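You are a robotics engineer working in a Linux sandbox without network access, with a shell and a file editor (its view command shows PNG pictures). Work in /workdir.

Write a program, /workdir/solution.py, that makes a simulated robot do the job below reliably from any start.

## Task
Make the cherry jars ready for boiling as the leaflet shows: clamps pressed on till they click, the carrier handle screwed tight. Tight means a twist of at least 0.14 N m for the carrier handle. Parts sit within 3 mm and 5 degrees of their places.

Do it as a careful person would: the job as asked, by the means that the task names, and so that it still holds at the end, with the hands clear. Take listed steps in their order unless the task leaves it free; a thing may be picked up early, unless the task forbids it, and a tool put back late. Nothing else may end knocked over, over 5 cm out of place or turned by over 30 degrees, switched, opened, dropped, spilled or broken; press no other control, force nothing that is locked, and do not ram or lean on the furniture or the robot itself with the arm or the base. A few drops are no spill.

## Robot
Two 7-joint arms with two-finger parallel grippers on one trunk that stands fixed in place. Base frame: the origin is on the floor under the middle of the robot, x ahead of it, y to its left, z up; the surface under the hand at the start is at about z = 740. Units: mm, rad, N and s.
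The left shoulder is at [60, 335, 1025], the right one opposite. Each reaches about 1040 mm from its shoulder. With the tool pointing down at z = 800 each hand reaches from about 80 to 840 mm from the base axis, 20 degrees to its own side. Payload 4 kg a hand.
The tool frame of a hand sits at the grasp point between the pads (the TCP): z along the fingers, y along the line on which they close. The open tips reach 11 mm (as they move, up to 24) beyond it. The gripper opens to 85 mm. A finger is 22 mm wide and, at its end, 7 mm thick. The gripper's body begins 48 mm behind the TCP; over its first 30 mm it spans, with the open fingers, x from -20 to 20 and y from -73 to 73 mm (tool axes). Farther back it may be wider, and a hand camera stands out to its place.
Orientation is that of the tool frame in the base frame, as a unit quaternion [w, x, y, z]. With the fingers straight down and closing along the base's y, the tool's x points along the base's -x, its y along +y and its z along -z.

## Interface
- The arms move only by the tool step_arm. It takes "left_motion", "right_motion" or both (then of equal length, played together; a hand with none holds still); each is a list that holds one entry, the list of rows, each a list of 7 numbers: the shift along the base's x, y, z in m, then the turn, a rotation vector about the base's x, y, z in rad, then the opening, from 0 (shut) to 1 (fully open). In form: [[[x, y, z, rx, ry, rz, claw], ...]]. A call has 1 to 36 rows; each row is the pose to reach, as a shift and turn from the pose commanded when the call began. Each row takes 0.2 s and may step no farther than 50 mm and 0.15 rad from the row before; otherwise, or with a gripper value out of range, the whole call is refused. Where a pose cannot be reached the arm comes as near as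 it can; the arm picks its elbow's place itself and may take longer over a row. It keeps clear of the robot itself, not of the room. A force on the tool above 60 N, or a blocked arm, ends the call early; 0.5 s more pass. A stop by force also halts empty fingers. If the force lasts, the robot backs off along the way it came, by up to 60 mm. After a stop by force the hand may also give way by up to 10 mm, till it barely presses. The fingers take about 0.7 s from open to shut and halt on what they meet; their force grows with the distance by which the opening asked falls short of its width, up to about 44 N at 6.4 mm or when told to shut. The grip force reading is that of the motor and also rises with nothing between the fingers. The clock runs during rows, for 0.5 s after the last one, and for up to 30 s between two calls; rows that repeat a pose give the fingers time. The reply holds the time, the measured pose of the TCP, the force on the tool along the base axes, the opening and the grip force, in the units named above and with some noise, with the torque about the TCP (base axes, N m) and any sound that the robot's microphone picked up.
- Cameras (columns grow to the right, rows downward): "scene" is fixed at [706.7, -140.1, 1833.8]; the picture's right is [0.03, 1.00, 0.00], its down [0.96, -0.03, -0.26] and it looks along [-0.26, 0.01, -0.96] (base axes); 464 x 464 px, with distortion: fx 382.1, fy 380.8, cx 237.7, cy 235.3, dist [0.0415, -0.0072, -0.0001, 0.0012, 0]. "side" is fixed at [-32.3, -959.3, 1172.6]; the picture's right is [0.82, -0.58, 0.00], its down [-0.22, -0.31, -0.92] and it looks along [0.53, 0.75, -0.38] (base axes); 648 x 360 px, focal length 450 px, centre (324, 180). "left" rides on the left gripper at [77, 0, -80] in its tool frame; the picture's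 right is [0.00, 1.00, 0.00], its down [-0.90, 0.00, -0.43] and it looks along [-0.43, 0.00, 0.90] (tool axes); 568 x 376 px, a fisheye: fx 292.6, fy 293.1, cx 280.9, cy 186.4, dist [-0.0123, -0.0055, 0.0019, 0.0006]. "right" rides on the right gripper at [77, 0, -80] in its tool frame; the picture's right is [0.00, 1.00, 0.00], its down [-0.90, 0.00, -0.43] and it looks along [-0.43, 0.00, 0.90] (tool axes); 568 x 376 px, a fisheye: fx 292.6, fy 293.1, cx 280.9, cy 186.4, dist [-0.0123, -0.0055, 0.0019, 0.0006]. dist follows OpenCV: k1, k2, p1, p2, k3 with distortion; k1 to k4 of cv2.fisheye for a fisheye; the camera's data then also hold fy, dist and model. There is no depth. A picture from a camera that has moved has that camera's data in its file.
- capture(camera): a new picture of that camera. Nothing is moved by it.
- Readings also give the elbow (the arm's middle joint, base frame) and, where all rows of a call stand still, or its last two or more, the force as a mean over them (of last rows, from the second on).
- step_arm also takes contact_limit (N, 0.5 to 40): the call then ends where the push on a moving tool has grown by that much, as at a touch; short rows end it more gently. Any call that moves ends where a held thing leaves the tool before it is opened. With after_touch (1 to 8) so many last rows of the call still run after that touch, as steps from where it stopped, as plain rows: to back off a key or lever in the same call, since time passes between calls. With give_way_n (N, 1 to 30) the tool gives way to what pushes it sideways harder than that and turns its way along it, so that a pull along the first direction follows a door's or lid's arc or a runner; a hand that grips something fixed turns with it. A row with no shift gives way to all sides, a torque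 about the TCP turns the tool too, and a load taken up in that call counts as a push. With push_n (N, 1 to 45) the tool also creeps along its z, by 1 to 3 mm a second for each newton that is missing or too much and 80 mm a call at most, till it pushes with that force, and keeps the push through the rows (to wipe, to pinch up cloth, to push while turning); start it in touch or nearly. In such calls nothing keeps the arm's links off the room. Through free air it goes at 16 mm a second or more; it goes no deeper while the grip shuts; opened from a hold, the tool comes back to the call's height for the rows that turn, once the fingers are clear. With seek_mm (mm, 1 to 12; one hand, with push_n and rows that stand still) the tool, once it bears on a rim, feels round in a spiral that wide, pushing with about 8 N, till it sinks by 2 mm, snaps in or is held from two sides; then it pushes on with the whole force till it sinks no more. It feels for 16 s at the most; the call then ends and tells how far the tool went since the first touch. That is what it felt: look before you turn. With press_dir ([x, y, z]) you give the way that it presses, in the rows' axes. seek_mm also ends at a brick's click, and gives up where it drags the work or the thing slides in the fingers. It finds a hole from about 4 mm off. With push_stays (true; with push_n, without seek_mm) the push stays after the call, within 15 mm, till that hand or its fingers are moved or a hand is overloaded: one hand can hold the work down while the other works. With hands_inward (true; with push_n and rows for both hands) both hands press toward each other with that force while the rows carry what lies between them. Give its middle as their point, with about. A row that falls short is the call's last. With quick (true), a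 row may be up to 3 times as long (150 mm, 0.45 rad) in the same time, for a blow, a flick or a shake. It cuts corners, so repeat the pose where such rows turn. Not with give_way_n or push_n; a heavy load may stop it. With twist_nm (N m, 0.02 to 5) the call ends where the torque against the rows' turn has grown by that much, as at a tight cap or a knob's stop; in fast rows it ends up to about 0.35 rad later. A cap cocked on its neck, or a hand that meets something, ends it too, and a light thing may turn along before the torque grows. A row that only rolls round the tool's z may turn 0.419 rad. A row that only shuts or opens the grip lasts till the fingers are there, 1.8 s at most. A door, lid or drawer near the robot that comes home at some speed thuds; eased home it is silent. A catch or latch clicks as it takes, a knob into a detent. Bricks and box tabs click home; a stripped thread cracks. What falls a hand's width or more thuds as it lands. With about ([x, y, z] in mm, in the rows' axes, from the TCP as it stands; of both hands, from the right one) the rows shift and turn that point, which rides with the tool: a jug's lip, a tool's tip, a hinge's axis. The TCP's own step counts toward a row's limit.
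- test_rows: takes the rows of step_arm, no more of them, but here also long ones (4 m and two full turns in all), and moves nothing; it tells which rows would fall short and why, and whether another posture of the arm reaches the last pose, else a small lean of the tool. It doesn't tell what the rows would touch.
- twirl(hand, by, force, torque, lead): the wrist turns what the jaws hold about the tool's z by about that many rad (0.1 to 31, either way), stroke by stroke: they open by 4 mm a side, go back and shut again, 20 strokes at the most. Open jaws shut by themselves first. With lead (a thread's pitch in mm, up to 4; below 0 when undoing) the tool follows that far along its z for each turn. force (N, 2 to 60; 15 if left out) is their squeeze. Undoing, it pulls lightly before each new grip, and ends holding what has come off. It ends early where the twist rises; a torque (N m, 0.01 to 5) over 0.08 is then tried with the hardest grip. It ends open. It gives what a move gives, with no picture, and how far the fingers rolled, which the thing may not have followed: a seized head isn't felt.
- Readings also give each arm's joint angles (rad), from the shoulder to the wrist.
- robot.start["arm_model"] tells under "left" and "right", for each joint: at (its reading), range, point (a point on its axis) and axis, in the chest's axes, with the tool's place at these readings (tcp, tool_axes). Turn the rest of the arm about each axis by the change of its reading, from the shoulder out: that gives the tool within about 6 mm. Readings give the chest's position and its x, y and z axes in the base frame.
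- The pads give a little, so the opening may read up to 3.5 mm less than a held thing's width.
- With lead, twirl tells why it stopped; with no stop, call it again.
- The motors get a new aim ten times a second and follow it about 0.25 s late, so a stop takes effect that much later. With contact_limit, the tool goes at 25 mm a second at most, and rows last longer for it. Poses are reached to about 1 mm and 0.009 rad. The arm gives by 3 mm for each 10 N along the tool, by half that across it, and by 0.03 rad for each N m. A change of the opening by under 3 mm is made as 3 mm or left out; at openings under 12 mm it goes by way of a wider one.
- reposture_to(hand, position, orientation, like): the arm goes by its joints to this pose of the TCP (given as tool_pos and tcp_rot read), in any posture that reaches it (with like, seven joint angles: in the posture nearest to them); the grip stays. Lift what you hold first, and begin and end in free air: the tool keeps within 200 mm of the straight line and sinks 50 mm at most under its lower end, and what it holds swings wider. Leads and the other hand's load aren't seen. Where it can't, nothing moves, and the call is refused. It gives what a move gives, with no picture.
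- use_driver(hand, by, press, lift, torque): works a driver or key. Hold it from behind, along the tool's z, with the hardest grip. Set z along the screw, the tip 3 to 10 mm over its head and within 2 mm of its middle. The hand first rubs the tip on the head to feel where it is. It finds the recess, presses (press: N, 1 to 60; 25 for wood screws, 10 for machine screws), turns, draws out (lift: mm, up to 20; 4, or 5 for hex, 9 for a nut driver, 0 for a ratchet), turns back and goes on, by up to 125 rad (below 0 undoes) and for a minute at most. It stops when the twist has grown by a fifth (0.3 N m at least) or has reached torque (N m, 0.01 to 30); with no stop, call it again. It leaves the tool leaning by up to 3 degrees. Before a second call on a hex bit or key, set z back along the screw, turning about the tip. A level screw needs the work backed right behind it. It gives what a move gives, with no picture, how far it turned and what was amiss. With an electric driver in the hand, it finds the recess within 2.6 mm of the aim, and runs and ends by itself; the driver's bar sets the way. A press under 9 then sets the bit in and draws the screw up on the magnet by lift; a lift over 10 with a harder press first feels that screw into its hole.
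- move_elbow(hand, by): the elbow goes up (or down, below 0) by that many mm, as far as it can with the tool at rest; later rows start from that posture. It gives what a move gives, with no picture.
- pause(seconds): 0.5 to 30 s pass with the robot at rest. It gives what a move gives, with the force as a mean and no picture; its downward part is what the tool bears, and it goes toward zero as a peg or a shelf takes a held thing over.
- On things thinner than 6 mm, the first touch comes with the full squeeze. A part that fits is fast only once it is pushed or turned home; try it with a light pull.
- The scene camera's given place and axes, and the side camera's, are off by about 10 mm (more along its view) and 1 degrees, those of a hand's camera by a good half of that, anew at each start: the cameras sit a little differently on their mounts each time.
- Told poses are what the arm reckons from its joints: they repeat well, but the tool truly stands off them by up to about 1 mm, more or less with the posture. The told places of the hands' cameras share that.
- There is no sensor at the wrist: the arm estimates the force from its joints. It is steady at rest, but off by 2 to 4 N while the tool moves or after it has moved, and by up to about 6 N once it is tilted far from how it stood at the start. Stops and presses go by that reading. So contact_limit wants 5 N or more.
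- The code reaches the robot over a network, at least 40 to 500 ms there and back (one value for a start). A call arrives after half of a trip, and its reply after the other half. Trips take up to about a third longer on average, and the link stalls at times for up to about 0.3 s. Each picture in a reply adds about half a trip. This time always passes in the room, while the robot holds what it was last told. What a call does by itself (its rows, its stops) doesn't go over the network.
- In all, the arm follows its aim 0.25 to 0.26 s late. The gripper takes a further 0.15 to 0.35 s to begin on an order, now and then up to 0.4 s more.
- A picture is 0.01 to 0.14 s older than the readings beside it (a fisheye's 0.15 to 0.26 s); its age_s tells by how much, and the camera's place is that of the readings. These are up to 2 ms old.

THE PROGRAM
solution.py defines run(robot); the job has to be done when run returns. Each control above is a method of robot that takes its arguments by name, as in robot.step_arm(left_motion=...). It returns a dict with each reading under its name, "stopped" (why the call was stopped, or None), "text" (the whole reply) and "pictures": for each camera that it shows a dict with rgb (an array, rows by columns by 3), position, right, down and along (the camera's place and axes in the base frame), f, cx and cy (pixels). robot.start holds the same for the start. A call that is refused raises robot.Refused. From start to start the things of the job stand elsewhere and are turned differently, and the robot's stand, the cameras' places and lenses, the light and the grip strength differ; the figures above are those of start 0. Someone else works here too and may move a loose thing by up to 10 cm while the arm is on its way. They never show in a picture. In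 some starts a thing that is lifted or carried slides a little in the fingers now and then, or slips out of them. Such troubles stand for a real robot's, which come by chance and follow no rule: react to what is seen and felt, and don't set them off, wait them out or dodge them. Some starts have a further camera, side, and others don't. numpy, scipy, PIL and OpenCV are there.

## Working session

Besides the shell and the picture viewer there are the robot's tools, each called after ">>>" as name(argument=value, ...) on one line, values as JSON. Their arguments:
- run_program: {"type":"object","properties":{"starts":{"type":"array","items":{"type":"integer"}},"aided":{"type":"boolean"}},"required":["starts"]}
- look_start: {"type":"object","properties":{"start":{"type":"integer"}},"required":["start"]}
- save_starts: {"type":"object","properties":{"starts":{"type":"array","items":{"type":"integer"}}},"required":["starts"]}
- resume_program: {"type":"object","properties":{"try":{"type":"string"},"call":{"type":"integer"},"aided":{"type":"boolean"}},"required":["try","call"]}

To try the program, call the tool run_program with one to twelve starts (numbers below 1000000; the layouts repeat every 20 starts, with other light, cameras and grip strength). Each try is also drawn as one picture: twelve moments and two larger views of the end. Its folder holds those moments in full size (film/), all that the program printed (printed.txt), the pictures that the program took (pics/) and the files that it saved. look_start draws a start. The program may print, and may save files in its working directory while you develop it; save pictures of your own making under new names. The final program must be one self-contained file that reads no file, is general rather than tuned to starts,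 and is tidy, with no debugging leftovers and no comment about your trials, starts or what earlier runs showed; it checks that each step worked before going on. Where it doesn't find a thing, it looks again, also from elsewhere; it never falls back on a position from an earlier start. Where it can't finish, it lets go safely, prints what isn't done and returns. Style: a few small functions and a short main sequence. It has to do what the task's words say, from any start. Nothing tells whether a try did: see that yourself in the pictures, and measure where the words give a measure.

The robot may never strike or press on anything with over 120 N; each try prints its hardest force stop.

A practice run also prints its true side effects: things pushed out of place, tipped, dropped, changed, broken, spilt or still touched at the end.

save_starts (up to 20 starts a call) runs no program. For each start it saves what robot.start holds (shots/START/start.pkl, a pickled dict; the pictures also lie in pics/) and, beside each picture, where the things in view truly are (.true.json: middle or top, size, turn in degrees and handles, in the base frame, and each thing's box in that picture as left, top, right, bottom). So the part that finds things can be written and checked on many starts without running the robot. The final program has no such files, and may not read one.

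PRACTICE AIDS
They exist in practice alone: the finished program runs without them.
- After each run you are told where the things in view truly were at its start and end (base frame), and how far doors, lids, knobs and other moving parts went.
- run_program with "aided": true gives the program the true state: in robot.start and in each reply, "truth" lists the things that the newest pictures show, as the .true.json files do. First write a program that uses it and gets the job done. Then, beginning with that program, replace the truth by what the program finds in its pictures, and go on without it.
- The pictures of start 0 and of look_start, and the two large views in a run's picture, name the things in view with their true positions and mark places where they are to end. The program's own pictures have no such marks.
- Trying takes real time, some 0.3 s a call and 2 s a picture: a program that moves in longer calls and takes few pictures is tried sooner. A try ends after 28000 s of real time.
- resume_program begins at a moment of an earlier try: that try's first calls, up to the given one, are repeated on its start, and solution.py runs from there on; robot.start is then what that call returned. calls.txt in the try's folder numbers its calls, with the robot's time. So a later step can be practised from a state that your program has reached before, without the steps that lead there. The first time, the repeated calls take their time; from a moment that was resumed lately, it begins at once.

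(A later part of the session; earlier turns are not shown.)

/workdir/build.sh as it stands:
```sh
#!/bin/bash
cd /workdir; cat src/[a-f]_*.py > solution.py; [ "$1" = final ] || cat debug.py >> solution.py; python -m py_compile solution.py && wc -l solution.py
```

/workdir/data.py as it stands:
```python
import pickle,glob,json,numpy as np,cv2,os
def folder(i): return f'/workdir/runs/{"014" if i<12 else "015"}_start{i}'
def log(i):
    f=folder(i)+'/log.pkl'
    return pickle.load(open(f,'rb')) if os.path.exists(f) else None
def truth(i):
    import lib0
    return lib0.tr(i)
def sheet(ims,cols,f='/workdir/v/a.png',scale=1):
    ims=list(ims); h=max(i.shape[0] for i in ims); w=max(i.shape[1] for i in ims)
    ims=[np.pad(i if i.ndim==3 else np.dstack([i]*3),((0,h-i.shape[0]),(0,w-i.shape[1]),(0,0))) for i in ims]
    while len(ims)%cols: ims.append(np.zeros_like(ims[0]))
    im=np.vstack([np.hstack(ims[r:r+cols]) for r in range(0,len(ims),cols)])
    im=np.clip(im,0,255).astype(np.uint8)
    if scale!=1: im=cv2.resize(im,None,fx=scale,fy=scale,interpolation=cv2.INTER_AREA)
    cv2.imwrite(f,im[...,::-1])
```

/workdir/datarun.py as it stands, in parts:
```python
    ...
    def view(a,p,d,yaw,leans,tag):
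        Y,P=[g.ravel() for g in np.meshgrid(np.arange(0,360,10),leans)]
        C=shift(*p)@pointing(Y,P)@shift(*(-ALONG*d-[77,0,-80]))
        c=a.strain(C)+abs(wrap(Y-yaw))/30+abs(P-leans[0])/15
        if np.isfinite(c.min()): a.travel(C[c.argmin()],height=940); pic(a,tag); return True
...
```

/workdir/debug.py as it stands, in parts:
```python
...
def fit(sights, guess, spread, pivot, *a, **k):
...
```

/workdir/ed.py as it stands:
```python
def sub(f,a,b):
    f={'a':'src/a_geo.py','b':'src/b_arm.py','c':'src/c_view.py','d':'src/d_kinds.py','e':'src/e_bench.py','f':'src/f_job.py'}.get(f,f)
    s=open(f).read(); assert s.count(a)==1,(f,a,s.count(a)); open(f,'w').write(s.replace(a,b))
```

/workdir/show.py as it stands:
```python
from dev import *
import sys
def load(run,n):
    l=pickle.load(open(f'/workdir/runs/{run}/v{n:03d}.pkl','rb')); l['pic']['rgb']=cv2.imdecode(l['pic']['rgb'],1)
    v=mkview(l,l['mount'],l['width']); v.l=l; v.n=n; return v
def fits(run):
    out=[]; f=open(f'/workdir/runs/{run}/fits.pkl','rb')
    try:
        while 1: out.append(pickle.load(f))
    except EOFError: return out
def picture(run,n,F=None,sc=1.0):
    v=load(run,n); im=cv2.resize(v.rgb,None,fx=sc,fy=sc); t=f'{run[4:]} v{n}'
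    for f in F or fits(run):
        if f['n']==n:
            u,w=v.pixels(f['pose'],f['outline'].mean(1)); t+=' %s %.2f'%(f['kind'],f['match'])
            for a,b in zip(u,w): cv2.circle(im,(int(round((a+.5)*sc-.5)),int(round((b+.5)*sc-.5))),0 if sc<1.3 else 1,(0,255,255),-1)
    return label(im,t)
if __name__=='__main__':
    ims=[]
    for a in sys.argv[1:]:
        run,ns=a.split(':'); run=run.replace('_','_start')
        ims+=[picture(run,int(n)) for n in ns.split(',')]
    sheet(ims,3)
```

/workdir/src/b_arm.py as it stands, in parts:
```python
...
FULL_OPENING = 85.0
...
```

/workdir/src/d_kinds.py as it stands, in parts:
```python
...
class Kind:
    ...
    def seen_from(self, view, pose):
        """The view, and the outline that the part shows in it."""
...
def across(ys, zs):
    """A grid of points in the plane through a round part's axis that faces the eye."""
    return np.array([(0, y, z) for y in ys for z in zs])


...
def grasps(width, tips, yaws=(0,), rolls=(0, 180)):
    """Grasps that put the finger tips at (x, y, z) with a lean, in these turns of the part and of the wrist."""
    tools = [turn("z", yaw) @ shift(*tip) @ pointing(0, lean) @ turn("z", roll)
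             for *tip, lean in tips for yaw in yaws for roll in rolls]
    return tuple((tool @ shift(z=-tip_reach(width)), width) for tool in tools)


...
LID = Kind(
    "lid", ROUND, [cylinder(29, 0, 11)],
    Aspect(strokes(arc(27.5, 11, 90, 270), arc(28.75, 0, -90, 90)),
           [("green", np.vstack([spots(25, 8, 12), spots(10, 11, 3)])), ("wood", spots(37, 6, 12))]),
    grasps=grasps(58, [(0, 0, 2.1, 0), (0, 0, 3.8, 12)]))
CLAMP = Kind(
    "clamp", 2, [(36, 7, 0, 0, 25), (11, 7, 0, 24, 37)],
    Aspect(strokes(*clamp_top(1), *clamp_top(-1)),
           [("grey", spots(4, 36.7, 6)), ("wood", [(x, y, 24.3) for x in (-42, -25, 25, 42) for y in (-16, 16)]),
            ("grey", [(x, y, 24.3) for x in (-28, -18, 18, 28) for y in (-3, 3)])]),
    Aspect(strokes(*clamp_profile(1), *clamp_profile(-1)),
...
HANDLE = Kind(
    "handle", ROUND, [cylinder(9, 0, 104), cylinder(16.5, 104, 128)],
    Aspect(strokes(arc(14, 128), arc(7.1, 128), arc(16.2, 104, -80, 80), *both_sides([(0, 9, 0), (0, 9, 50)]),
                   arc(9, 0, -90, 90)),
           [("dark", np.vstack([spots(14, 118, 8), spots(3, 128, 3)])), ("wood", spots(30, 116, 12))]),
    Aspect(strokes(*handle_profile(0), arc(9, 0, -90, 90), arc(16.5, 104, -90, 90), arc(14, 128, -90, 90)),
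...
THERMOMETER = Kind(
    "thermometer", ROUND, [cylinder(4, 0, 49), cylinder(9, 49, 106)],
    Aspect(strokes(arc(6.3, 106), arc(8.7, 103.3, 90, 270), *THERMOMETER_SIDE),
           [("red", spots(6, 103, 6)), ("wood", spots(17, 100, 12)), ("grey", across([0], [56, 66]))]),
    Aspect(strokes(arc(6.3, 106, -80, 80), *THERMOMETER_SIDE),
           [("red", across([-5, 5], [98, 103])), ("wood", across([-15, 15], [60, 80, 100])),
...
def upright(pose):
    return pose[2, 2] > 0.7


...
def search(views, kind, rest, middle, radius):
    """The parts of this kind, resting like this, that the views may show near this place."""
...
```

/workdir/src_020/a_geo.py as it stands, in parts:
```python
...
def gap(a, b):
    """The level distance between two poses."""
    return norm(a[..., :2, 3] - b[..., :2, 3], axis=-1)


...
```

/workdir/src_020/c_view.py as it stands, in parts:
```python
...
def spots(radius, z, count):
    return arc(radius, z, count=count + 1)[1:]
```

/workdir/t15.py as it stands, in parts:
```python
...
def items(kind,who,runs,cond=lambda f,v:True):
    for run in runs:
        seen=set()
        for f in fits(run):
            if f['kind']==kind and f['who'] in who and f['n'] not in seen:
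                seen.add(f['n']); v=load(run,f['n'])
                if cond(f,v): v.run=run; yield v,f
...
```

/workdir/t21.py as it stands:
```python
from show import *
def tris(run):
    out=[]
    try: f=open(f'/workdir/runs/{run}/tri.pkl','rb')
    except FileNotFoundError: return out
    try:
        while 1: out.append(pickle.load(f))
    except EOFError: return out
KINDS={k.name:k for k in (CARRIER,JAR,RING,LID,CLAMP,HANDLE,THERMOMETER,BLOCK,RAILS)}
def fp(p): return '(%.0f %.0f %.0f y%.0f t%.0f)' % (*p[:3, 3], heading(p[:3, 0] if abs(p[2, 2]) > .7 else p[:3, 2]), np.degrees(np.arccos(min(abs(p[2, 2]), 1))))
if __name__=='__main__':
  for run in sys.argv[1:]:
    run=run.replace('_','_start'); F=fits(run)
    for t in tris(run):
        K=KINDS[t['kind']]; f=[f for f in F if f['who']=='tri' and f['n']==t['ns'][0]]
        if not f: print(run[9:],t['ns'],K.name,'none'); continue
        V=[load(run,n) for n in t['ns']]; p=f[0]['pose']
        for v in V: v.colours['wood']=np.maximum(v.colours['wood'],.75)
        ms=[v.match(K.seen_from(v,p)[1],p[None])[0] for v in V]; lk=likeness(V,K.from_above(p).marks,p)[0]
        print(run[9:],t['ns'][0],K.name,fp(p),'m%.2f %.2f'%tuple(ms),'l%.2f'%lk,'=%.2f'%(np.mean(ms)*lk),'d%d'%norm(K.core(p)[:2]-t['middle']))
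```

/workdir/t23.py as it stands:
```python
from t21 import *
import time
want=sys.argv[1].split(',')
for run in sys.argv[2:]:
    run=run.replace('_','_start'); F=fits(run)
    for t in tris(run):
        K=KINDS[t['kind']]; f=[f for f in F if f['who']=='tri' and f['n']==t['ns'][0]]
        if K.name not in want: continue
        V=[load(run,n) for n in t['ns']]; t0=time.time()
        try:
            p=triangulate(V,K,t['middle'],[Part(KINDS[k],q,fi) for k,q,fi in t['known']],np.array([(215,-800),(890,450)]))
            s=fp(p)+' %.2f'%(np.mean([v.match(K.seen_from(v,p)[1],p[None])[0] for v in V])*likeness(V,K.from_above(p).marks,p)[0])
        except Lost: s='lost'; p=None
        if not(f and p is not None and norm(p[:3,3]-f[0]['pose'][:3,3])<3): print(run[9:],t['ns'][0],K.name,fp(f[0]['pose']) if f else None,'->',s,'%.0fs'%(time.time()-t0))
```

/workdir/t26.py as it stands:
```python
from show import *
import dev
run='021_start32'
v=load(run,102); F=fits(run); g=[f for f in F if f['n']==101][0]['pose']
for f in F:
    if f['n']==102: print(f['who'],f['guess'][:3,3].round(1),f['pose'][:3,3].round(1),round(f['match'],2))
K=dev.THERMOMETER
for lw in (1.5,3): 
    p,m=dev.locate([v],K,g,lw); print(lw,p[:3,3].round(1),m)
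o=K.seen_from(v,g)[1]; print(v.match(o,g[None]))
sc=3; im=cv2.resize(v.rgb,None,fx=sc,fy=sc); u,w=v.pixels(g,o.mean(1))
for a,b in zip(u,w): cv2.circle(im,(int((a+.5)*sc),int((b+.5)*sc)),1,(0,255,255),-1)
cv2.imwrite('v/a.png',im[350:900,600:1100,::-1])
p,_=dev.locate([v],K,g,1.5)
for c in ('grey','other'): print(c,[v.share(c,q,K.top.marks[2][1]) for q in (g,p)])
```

```bash
cd /workdir && cp -r src src_021 && python - <<'E'
from ed import sub
sub('d','("wood", spots(17, 100, 12)), ("grey", across([0], [56, 66]))]),','("wood", spots(17, 100, 12)), ("other", across([0], [56, 66]))]),')
sub('d','''            ("grey", across([-3, 3], [58, 72, 86]))]),''','''            ("other", across([-3, 3], [58, 72, 86]))]),''')
sub('d','''    + grasps(33, [(-7, 0, 113, -86)], [-22, 22]))''','''    + grasps(33, [(-7, 0, 113, -86)], [-22, 22]),
    sway=1.0)''')
sub('b','''        self.opening, self.sounds = FULL_OPENING, []
''','''        self.opening, self.sounds = FULL_OPENING, []
        self.blocked = []       # grasps on the way to which the hand met something
''')
sub('e','''    open_to = np.isfinite(cost)
''','''    for pose in arm.blocked:
        cost += 7 * ((abs(tools - pose)[:, :3, :3].max((1, 2)) < 0.3) & (gap(tools, pose) < 20))
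    open_to = np.isfinite(cost)
''')
sub('f','''        if short > part.kind.slack + 3:
''','''        if short > part.kind.slack + 3:
            arm.blocked.append(tool)
''')
E
OMP_NUM_THREADS=1 python t26.py; OMP_NUM_THREADS=1 python t23.py thermometer 020_1 020_11 020_12 020_13 020_16 020_3 020_5 020_9 021_32 019_0 019_2; grep -h "carry handle" runs/02[01]*/dbg.txt | cut -c1-130
```

```text
look [ 600.7 -617.5  745. ] [ 603.6 -616.9  745. ] 0.15
1.5 [ 600.7 -617.5  745. ] 0.57884645
3 [ 600.7 -617.5  745. ] 0.578178
[0.5782393]
grey [array([0.19999996], dtype=float32), array([0.19999996], dtype=float32)]
other [array([1.], dtype=float32), array([1.], dtype=float32)]
16 93 thermometer (523 -234 785 y46 t90) -> lost 4s
16 95 thermometer (559 -248 749 y152 t90) -> lost 3s
 679   v95 carry handle (439.2 -233.2 814.0 y90 t85) m0.41 d [-0.3 -0.3  0.3] [-0.  -0.5  0. ]
 716   v98 carry handle (678.5 -350.6 888.3 y92 t0) m0.54 d [0.8 0.1 3.4] [0.1 0.1 0.2]
 778   v100 carry handle (438.7 -231.5 889.4 y89 t86) m0.52 d [ 0.8 -0.1  2.9] [ 0.2 -0.8  0.4]
 821   v105 carry handle (677.8 -348.9 891.5 y92 t1) m0.48 d [ 1.2  0.3 -1.2] [-0.   0.8  0. ]
 878   v107 carry handle (440.2 -233.6 893.6 y90 t87) m0.47 d [ 1.3  0.  -1.7] [ 0.2 -1.6  0.3]
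 920   v112 carry handle (679.0 -350.2 890.3 y92 t1) m0.51 d [ 0.3 -0.   0.2] [-0.   1.   0.1]
 982   v114 carry handle (442.4 -233.6 891.0 y90 t86) m0.47 d [ 1.  -0.2 -0.8] [-0.2 -0.7  0.1]
 690   v85 carry handle (565.8 -211.5 891.6 y-98 t0) m0.43 d [3.1 0.2 0.8] [-0.1  0.2 -0.2]
 858   v101 carry handle (491.2 -213.7 888.2 y-90 t2) m0.44 d [0.7 0.1 3.6] [-0.2  1.6 -0.1]
 916   v103 carry handle (651.7 -278.7 884.2 y89 t85) m0.39 d [1.9 0.2 3.2] [-0.1  1.1 -0.2]
 952   v108 carry handle (687.6 -190.8 888.3 y120 t86) m0.44 d [-0.4 -0.   2.2] [ 0.1 -0.6 -0.2]
 987   v111 carry handle (488.9 -223.2 887.6 y75 t0) m0.59 d [0.3 0.  3.2] [ 0.  -0.6 -0. ]
 821   v101 carry handle (666.2 -205.0 889.3 y120 t1) m0.63 d [-0.8 -0.2  1.4] [ 0.2  0.7 -0.2]
 846   v104 carry handle (415.8 -242.8 889.9 y-61 t2) m0.69 d [-0.6 -0.3  0.2] [-0.4 -1.8 -0. ]
 908   v106 carry handle (666.6 -207.0 890.0 y-150 t1) m0.73 d [-0.7 -0.3 -0.1] [-0.2  0.   0. ]
 952   v111 carry handle (413.9 -239.7 889.0 y-76 t0) m0.66 d [ 0.  -0.1  0.7] [-0.  -0.3 -0. ]
 625   v95 carry handle (471.8 -204.5 890.5 y120 t1) m0.57 d [-0.9  0.1  0.9] [-0.2  0.7  0.2]
 648   v98 carry handle (677.2 -348.2 889.7 y-103 t1) m0.62 d [0.3 0.  0.4] [ 0.3 -0.2  0.1]
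 614   v92 carry handle (589.0 -106.4 891.8 y135 t3) m0.46 d [ 0.6  0.4 -0.2] [-0.3  3.5 -0.2]
 633   v95 carry handle (524.5 -288.7 889.5 y-174 t0) m0.67 d [-0.6 -0.1  0.3] [-0.2 -0.3  0. ]
 664   v98 carry handle (598.3 -59.4 908.9 y90 t86) m0.15 d [0.6 0.1 1.5] [-0.   0.5 -0. ]
 714   v101 carry handle (599.4 -22.8 890.6 y75 t4) m0.42 d [ 0.8  0.1 -0.4] [ 0.1 -3.7 -0.2]
 752   v105 carry handle (564.6 -213.8 890.0 y157 t1) m0.60 d [-0.3  0.  -0.1] [ 0.3 -0.5  0.1]
1156   v149 carry handle (663.3 -343.2 892.2 y120 t1) m0.36 d [ 1.7 -0.  -1.5] [-0.  -1.5 -0.3]
1184   v152 carry handle (462.2 -251.2 887.6 y80 t2) m0.52 d [-0.8  0.1  2.9] [-0.1 -1.8  0. ]
 586   v89 carry handle (605.9 -30.1 888.7 y150 t1) m0.59 d [-0.2 -0.1  1. ] [ 0.   0.3 -0.1]
 611   v92 carry handle (629.9 -216.3 890.1 y-118 t2) m0.64 d [0.1 0.6 0.3] [ 0.  -1.8  0.2]
 633   v92 carry handle (571.2 5.0 891.6 y165 t1) m0.45 d [ 1.7  0.2 -1.4] [-0.1 -1.7 -0. ]
 655   v95 carry handle (510.1 -175.5 888.9 y84 t0) m0.59 d [-0.7  0.2  0.9] [ 0.1 -0.5 -0.1]
```

```bash
cd /workdir && python - <<'E'
import re,glob,collections,numpy as np
R=collections.defaultdict(list)
for f in sorted(glob.glob('runs/021*/dbg.txt')+glob.glob('runs/018*/dbg.txt')):
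    up=None
    for l in open(f):
        m=re.search(r' take \w+ (\w+)\(.* t(\d+)\)',l)
        if m: up=int(m.group(2))<45
        m=re.search(r'carry (\w+) .* m([\d.]+) d \[(.*)\] \[(.*)\]',l)
        if m: R[m.group(1),up].append([float(x) for x in (m.group(3)+' '+m.group(4)).split()])
for k,v in sorted(R.items()):
    v=np.array(v); print(k,len(v),'mean',v.mean(0).round(1),'sd',v.std(0).round(1),'tilt',np.sort(v[:,4])[[0,1,-2,-1]])
E
```

```text
('clamp', False) 35 mean [ 0.1 -0.1 -0.1  0.1  0.  -0. ] sd [0.6 0.2 1.  0.1 0.5 0.2] tilt [-0.9 -0.9  1.   1.1]
('clamp', True) 24 mean [ 0.4  0.   0.5  0.  -1.2 -0. ] sd [0.8 0.2 1.2 0.2 0.7 0.2] tilt [-2.1 -2.1  0.   0.1]
('handle', False) 8 mean [ 0.4  0.1  0.2 -0.  -0.1 -0.1] sd [0.9 0.2 1.1 0.1 2.  0.2] tilt [-3.7 -1.7  0.7  3.5]
('handle', True) 9 mean [-0.4  0.   0.6 -0.  -0.8  0. ] sd [0.4 0.3 0.9 0.2 0.7 0.1] tilt [-1.8 -1.8 -0.2  0. ]Traceback (most recent call last):
  File "<stdin>", line 11, in <module>
IndexError: index 1 is out of bounds for axis 0 with size 1
```

```bash
cd /workdir && python - <<'E'
import re,glob,collections,numpy as np
R=collections.defaultdict(list)
for f in sorted(glob.glob('runs/021*/dbg.txt')+glob.glob('runs/018*/dbg.txt')):
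    up=None
    for l in open(f):
        m=re.search(r' take \w+ (\w+)\(.* t(\d+)\)',l)
        if m: up=int(m.group(2))<45
        m=re.search(r'carry (\w+) .* m([\d.]+) d \[(.*)\] \[(.*)\]',l)
        if m: R[m.group(1),up].append([float(x) for x in (m.group(3)+' '+m.group(4)).split()])
for k,v in sorted(R.items()):
    v=np.array(v); print(k,len(v),'mean',v.mean(0).round(1),'sd',v.std(0).round(1),'tilt',np.percentile(v[:,4],[0,10,90,100]).round(1))
E
grep -h -A8 "set_down right seat.* 818.0" runs/021*/dbg.txt | grep "touch" | cut -c1-100 | head -40
```

```text
('clamp', False) 35 mean [ 0.1 -0.1 -0.1  0.1  0.  -0. ] sd [0.6 0.2 1.  0.1 0.5 0.2] tilt [-0.9 -0.7  0.5  1.1]
('clamp', True) 24 mean [ 0.4  0.   0.5  0.  -1.2 -0. ] sd [0.8 0.2 1.2 0.2 0.7 0.2] tilt [-2.1 -2.  -0.3  0.1]
('handle', False) 8 mean [ 0.4  0.1  0.2 -0.  -0.1 -0.1] sd [0.9 0.2 1.1 0.1 2.  0.2] tilt [-3.7 -2.3  1.5  3.5]
('handle', True) 9 mean [-0.4  0.   0.6 -0.  -0.8  0. ] sd [0.4 0.3 0.9 0.2 0.7 0.1] tilt [-1.8 -1.8 -0.2  0. ]
('jar', False) 1 mean [ 0.6  0.1  1.3  0.1 -0.1 -0.2] sd [0. 0. 0. 0. 0. 0.] tilt [-0.1 -0.1 -0.1 -0.1]
('jar', True) 25 mean [ 0.   0.   0.4  0.1  0.  -0. ] sd [1.1 0.3 1.1 0.2 0.3 0.2] tilt [-0.8 -0.2  0.4  0.6]
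('lid', True) 27 mean [ 0.4  0.   0.  -0.  -0.4  0. ] sd [0.6 0.2 1.  0.1 0.4 0.2] tilt [-1.5 -0.8  0.   0.4]
('ring', True) 24 mean [ 0.  -0.  -0.8  0.   0.3 -0. ] sd [0.5 0.2 0.8 0.1 0.8 0.2] tilt [-2.4 -0.6  1.3  1.8]
('thermometer', True) 7 mean [-0.5 -0.1  0.3  0.   0.6 -0. ] sd [0.2 0.2 0.5 0.2 0.3 0. ] tilt [0.1 0.2 0.9 1.1]
 532    ! right (411.6 -301.1 868.1 y-90 t1) w22.1 [-0. -0.  1.] row 13 (right hand): touch
 535    ! right (412.2 -301.0 865.6 y-90 t1) w22.1 [-2. -1. -0.] row 9 (right hand): touch heard: sn
 666    ! right (468.8 -207.2 867.5 y-91 t2) w22.1 [-2. -1.  1.] row 13 (right hand): touch
 669    ! right (469.3 -207.2 865.5 y-91 t2) w22.1 [-1. -1.  2.] row 9 (right hand): touch heard: sn
 786    ! right (357.7 -204.1 867.6 y-91 t2) w22.1 [-1. -1.  1.] row 13 (right hand): touch
 788    ! right (358.1 -204.8 865.3 y-91 t1) w22.1 [-0.  1.  1.] row 8 (right hand): touch heard: sn
 445    ! right (712.4 -399.9 871.1 y-58 t2) w22.0 [-0.  2.  1.] row 12 (right hand): touch
 448    ! right (713.4 -400.6 865.9 y-58 t3) w22.0 [-1.  3.  2.] row 15 (right hand): touch heard: s
 506    ! right (707.9 -290.4 872.0 y-58 t1) w22.0 [1. 2. 3.] row 12 (right hand): touch
 510    ! right (708.7 -290.9 865.7 y-58 t2) w22.0 [1. 3. 4.] row 15 (right hand): touch heard: snap
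 595    ! right (612.5 -348.3 871.2 y-58 t1) w22.0 [2. 1. 3.] row 13 (right hand): touch
 598    ! right (616.2 -349.0 865.3 y-58 t1) w22.0 [-1.  2.  3.] row 14 (right hand): touch heard: s
 406    ! right (549.4 -347.0 868.1 y110 t1) w21.8 [-1.  0.  2.] row 13 (right hand): touch
 408    ! right (549.7 -347.7 864.8 y110 t1) w21.8 [-2.  0.  3.] row 11 (right hand): touch heard: s
 516    ! right (567.6 -238.9 868.0 y-69 t2) w21.8 [-1. -1. -0.] row 13 (right hand): touch
 519    ! right (568.0 -239.2 865.3 y-69 t1) w21.8 [-1. -0.  3.] row 10 (right hand): touch heard: s
 590    ! right (462.5 -277.2 867.8 y-69 t2) w21.8 [-1. -1.  2.] row 14 (right hand): touch
 592    ! right (463.8 -276.9 865.2 y-69 t2) w21.8 [-1.  1.  2.] row 9 (right hand): touch heard: sn
 500    ! right (528.6 -162.8 867.6 y127 t0) w22.1 [-3. -1. -2.] row 12 (right hand): touch
 503    ! right (528.6 -163.0 866.2 y127 t0) w22.1 [-4. -1. -2.] row 10 (right hand): touch heard: s
 574    ! right (541.9 -275.0 867.7 y128 t2) w22.1 [-1. -1.  2.] row 13 (right hand): touch
 577    ! right (542.8 -274.8 866.2 y128 t1) w22.1 [-2. -1.  3.] row 10 (right hand): touch heard: s
 639    ! right (629.4 -206.4 867.5 y127 t0) w22.1 [-1. -1. -1.] row 13 (right hand): touch
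 642    ! right (630.8 -206.1 866.2 y127 t0) w22.1 [-1. -1.  1.] row 12 (right hand): touch heard: s
 576    ! right (440.7 -197.4 867.2 y109 t1) w22.0 [-1. -0.  1.] row 13 (right hand): touch
 578    ! right (441.1 -197.5 865.4 y109 t1) w22.0 [-2.  1.  2.] row 9 (right hand): touch heard: sn
1014    ! right (420.0 -306.0 868.0 y109 t2) w22.0 [ 0. -2.  1.] row 13 (right hand): touch
1016    ! right (420.3 -305.0 865.7 y109 t2) w22.0 [-2. -1.  2.] row 9 (right hand): touch heard: sn
1127    ! right (524.8 -266.4 867.3 y110 t1) w22.0 [-1. -0.  1.] row 14 (right hand): touch
1130    ! right (525.1 -266.7 865.5 y110 t0) w22.0 [-1. -2.  1.] row 10 (right hand): touch heard: s
 392    ! right (651.7 -273.7 867.5 y-73 t0) w22.0 [ 1. -0. -0.] row 14 (right hand): touch
 394    ! right (652.0 -273.7 865.6 y-73 t0) w22.0 [0. 0. 2.] row 12 (right hand): touch heard: snap
 474    ! right (675.4 -164.6 868.3 y-73 t1) w22.0 [1. 0. 1.] row 14 (right hand): touch
 477    ! right (676.7 -164.2 865.6 y-73 t1) w22.0 [-0. -0.  1.] row 14 (right hand): touch heard: s
 548    ! right (570.7 -199.4 867.5 y107 t1) w22.0 [2. 0. 1.] row 13 (right hand): touch
 551    ! right (570.8 -198.7 865.3 y107 t1) w22.0 [ 0. -1.  4.] row 11 (right hand): touch heard: s
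 453    ! right (485.0 -118.5 867.8 y114 t1) w21.8 [-1. -1.  2.] row 13 (right hand): touch
 455    ! right (485.2 -118.0 865.5 y114 t2) w21.8 [-2. -3.  2.] row 9 (right hand): touch heard: sn
 526    ! right (472.3 -228.3 867.8 y114 t2) w21.8 [-1. -1.  2.] row 12 (right hand): touch
 529    ! right (472.8 -227.6 865.6 y114 t2) w21.8 [-2. -1.  3.] row 10 (right hand): touch heard: s
```

```bash
cd /workdir && cat > t27.py <<'E'
from show import *
import dev,glob
KINDS={k.name:k for k in (CLAMP,HANDLE,LID,THERMOMETER)}
for r in sorted(glob.glob('runs/021*')):
    run=r[5:]
    for f in fits(run):
        if f['who']=='carry' and f['kind'] in ('clamp','handle') and upright(f['guess']):
            v=load(run,f['n']); K=KINDS[f['kind']]
            if v.tool[2,2]>-0.9: continue
            s=''
            for sway in (2,0.5,0.01):
                p,m=fit([K.seen_from(v,f['guess'])],f['guess'],[2,.7,3,.7,sway,.7],v.tool,doubt=.015)
                d=inv(v.tool)@p@inv(f['guess'])@v.tool
                foot=(inv(v.tool)@p)[:3,3]-(inv(v.tool)@f['guess'])[:3,3]
                s+=' | m%.2f t%4.1f foot %s'%(m,Rotation.from_matrix(d[:3,:3]).as_rotvec(degrees=True)[1],foot.round(1))
            print(run[9:],f['kind'][:2],s)
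E
OMP_NUM_THREADS=1 python t27.py
```

```text
31 cl  | m0.30 t-1.6 foot [-0.1 -0.3  0.1] | m0.27 t-0.1 foot [ 0.6 -0.3  0.3] | m0.27 t 0.0 foot [ 0.4 -0.4  0.8]
31 cl  | m0.32 t-1.6 foot [-1.4 -0.1  0.3] | m0.30 t-0.1 foot [-0.5 -0.3  0.7] | m0.30 t-0.0 foot [-0.4 -0.4  0.6]
31 cl  | m0.38 t-1.8 foot [-0.6 -0.4  0.1] | m0.35 t-0.1 foot [-0.2 -0.3  0.7] | m0.34 t 0.0 foot [-0.2 -0.2  0.8]
31 ha  | m0.69 t-1.8 foot [-4.6  0.6  0.1] | m0.65 t-0.0 foot [-0.8  0.3  0.1] | m0.65 t 0.0 foot [-0.7  0.3  0. ]
31 ha  | m0.73 t 0.0 foot [-0.7  0.2 -0.1] | m0.73 t 0.0 foot [-0.7  0.2 -0.1] | m0.73 t-0.0 foot [-0.7  0.2 -0.1]
31 ha  | m0.66 t-0.3 foot [-0.6 -0.   0.7] | m0.66 t-0.1 foot [-0.2 -0.   0.7] | m0.66 t 0.0 foot [-0.  -0.1  0.7]
32 cl  | m0.37 t-2.1 foot [-0.2 -0.2  2.4] | m0.32 t-0.2 foot [ 0.6 -0.2  2.7] | m0.32 t 0.0 foot [ 0.7 -0.1  2.7]
32 cl  | m0.43 t-1.8 foot [-0.4 -0.1  3.5] | m0.39 t-0.1 foot [ 0.2 -0.1  3.8] | m0.39 t-0.0 foot [ 0.2 -0.1  3.8]
32 cl  | m0.37 t-1.2 foot [ 0.4 -0.1  3. ] | m0.35 t-0.1 foot [ 0.9 -0.1  3.2] | m0.35 t-0.0 foot [ 0.9 -0.1  3.3]
32 ha  | m0.62 t-0.2 foot [-0.1 -0.6  0.4] | m0.62 t-0.1 foot [-0.1 -0.7  0.5] | m0.62 t 0.0 foot [ 0.  -0.7  0.7]
35 cl  | m0.41 t-0.9 foot [-1.8 -0.1  0.7] | m0.41 t-0.1 foot [-1.5 -0.2  1.1] | m0.41 t 0.0 foot [-1.4 -0.2  1.2]
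35 cl  | m0.39 t-1.5 foot [-2.1 -0.   0.9] | m0.37 t-0.2 foot [-1.6 -0.   1.3] | m0.37 t 0.0 foot [-1.5 -0.1  1.3]
35 cl  | m0.37 t-2.1 foot [-1.4  0.1  0.5] | m0.34 t-0.2 foot [-0.7  0.1  0.8] | m0.33 t-0.0 foot [-0.7  0.1  0.8]
35 ha  | m0.67 t-0.3 foot [-1.3  0.4  0.3] | m0.67 t-0.2 foot [-1.1  0.4  0.4] | m0.67 t 0.0 foot [-0.9  0.4  0.5]
36 cl  | m0.29 t 0.0 foot [ 0.4 -0.5 -0.8] | m0.29 t 0.0 foot [ 0.5 -0.5 -1. ] | m0.29 t 0.0 foot [ 0.5 -0.5 -1. ]
36 cl  | m0.36 t-1.3 foot [-0.   0.4 -0.4] | m0.34 t-0.1 foot [ 0.4  0.5 -0.1] | m0.34 t 0.0 foot [ 0.5  0.5 -0.1]
36 cl  | m0.42 t-0.3 foot [-0.3 -0.1 -0.8] | m0.42 t-0.1 foot [-0.3 -0.  -0.8] | m0.42 t-0.0 foot [-0.2 -0.  -0.7]
36 ha  | m0.60 t-0.5 foot [-1.5 -0.7 -0.1] | m0.59 t-0.3 foot [-1.1 -0.7  0.1] | m0.58 t-0.0 foot [-0.6 -0.7  0.2]
37 cl  | m0.34 t-1.0 foot [ 1.1  0.3 -1.3] | m0.32 t-0.1 foot [ 1.6  0.3 -1.3] | m0.32 t-0.0 foot [ 1.7  0.3 -1.3]
37 cl  | m0.37 t-1.6 foot [-0.9  0.3  0.5] | m0.35 t-0.1 foot [-0.6  0.3  1.3] | m0.35 t 0.0 foot [-0.6  0.3  1.4]
37 cl  | m0.33 t-0.6 foot [-1.4  0.2  0.5] | m0.33 t-0.1 foot [-1.2  0.2  0.6] | m0.33 t 0.0 foot [-1.1  0.2  0.5]
37 ha  | m0.52 t-1.8 foot [-4.8  0.4  2.9] | m0.50 t-0.3 foot [-1.6  0.1  2.7] | m0.48 t-0.0 foot [-1.1  0.2  2.9]
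38 cl  | m0.34 t-0.3 foot [-0.3 -0.2  0.8] | m0.33 t-0.1 foot [-0.  -0.2  0.8] | m0.33 t-0.0 foot [ 0.1 -0.2  0.6]
38 cl  | m0.39 t-1.5 foot [-0.1 -0.3  1.3] | m0.36 t-0.2 foot [ 0.4 -0.3  1.6] | m0.35 t 0.0 foot [ 0.5 -0.3  1.6]
38 cl  | m0.32 t-1.1 foot [-0.5 -0.1 -1. ] | m0.31 t-0.1 foot [-0.1 -0.2 -0.8] | m0.31 t 0.0 foot [ 0.1 -0.3 -0.9]
38 ha  | m0.64 t-1.8 foot [-4.   0.5  0.3] | m0.61 t-0.3 foot [-0.8  0.4  0.4] | m0.60 t 0.0 foot [-0.3  0.4  0.5]
39 cl  | m0.28 t-1.5 foot [-0.   0.  -1.6] | m0.25 t-0.0 foot [ 0.4 -0.1 -1.3] | m0.25 t 0.0 foot [ 0.4 -0.1 -1.3]
39 cl  | m0.38 t-2.1 foot [-1.6  0.4  0.1] | m0.34 t 0.1 foot [-0.9  0.4  0. ] | m0.34 t 0.0 foot [-0.9  0.4 -0. ]
39 cl  | m0.35 t-1.8 foot [-1.2  0.1  0. ] | m0.33 t-0.2 foot [-0.7  0.1  0.6] | m0.32 t 0.0 foot [-0.5  0.1  0.6]
39 ha  | m0.59 t-0.5 foot [-1.8 -0.1  0.9] | m0.58 t-0.2 foot [-1.4 -0.1  1. ] | m0.57 t-0.0 foot [-0.9 -0.1  1.1]
40 cl  | m0.36 t 0.1 foot [-0.6  0.1  0.8] | m0.36 t-0.0 foot [-0.7  0.2  0.8] | m0.36 t 0.0 foot [-0.7  0.1  0.8]
40 cl  | m0.35 t-0.3 foot [-0.3 -0.1  1.3] | m0.35 t-0.0 foot [-0.2 -0.1  1.4] | m0.35 t-0.0 foot [-0.2 -0.1  1.4]
40 cl  | m0.36 t-1.1 foot [-1.2 -0.3  1.3] | m0.35 t-0.2 foot [-0.8 -0.2  1.6] | m0.35 t-0.0 foot [-0.7 -0.2  1.7]
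```

```bash
cd /workdir && python - <<'E'
from ed import sub
sub('d','''    + grasps(33, [(-7, 0, 113, -86)], [-22, 22]),
    sway=1.0)''','''    + grasps(33, [(-7, 0, 113, -86)], [-22, 22]))''')
sub('d','''(-11, 0, 42, -110)]),
    sway=0.7)''','''(-11, 0, 42, -110)]))''')
sub('d','''    sway: float = 2.0       # how far it may turn between the pads''','''    sway: float = 0.5       # how far it may turn between the pads when it is taken upright''')
sub('f','''        guess, spread = view.tool @ inv(grasp), [2, 0.7, 3, 0.7, part.kind.sway, 0.7]
        held, _ = fit([part.kind.seen_from(view, guess)], guess, spread, view.tool, doubt=0.015)
''','''        guess, sway = view.tool @ inv(grasp), part.kind.sway if upright(arm.load.origin) else 2
        held, _ = fit([part.kind.seen_from(view, guess)], guess, [2, 0.7, 3, 0.7, sway, 0.7], view.tool, doubt=0.015)
''')
E
./build.sh
```

```text
1235 solution.py
```

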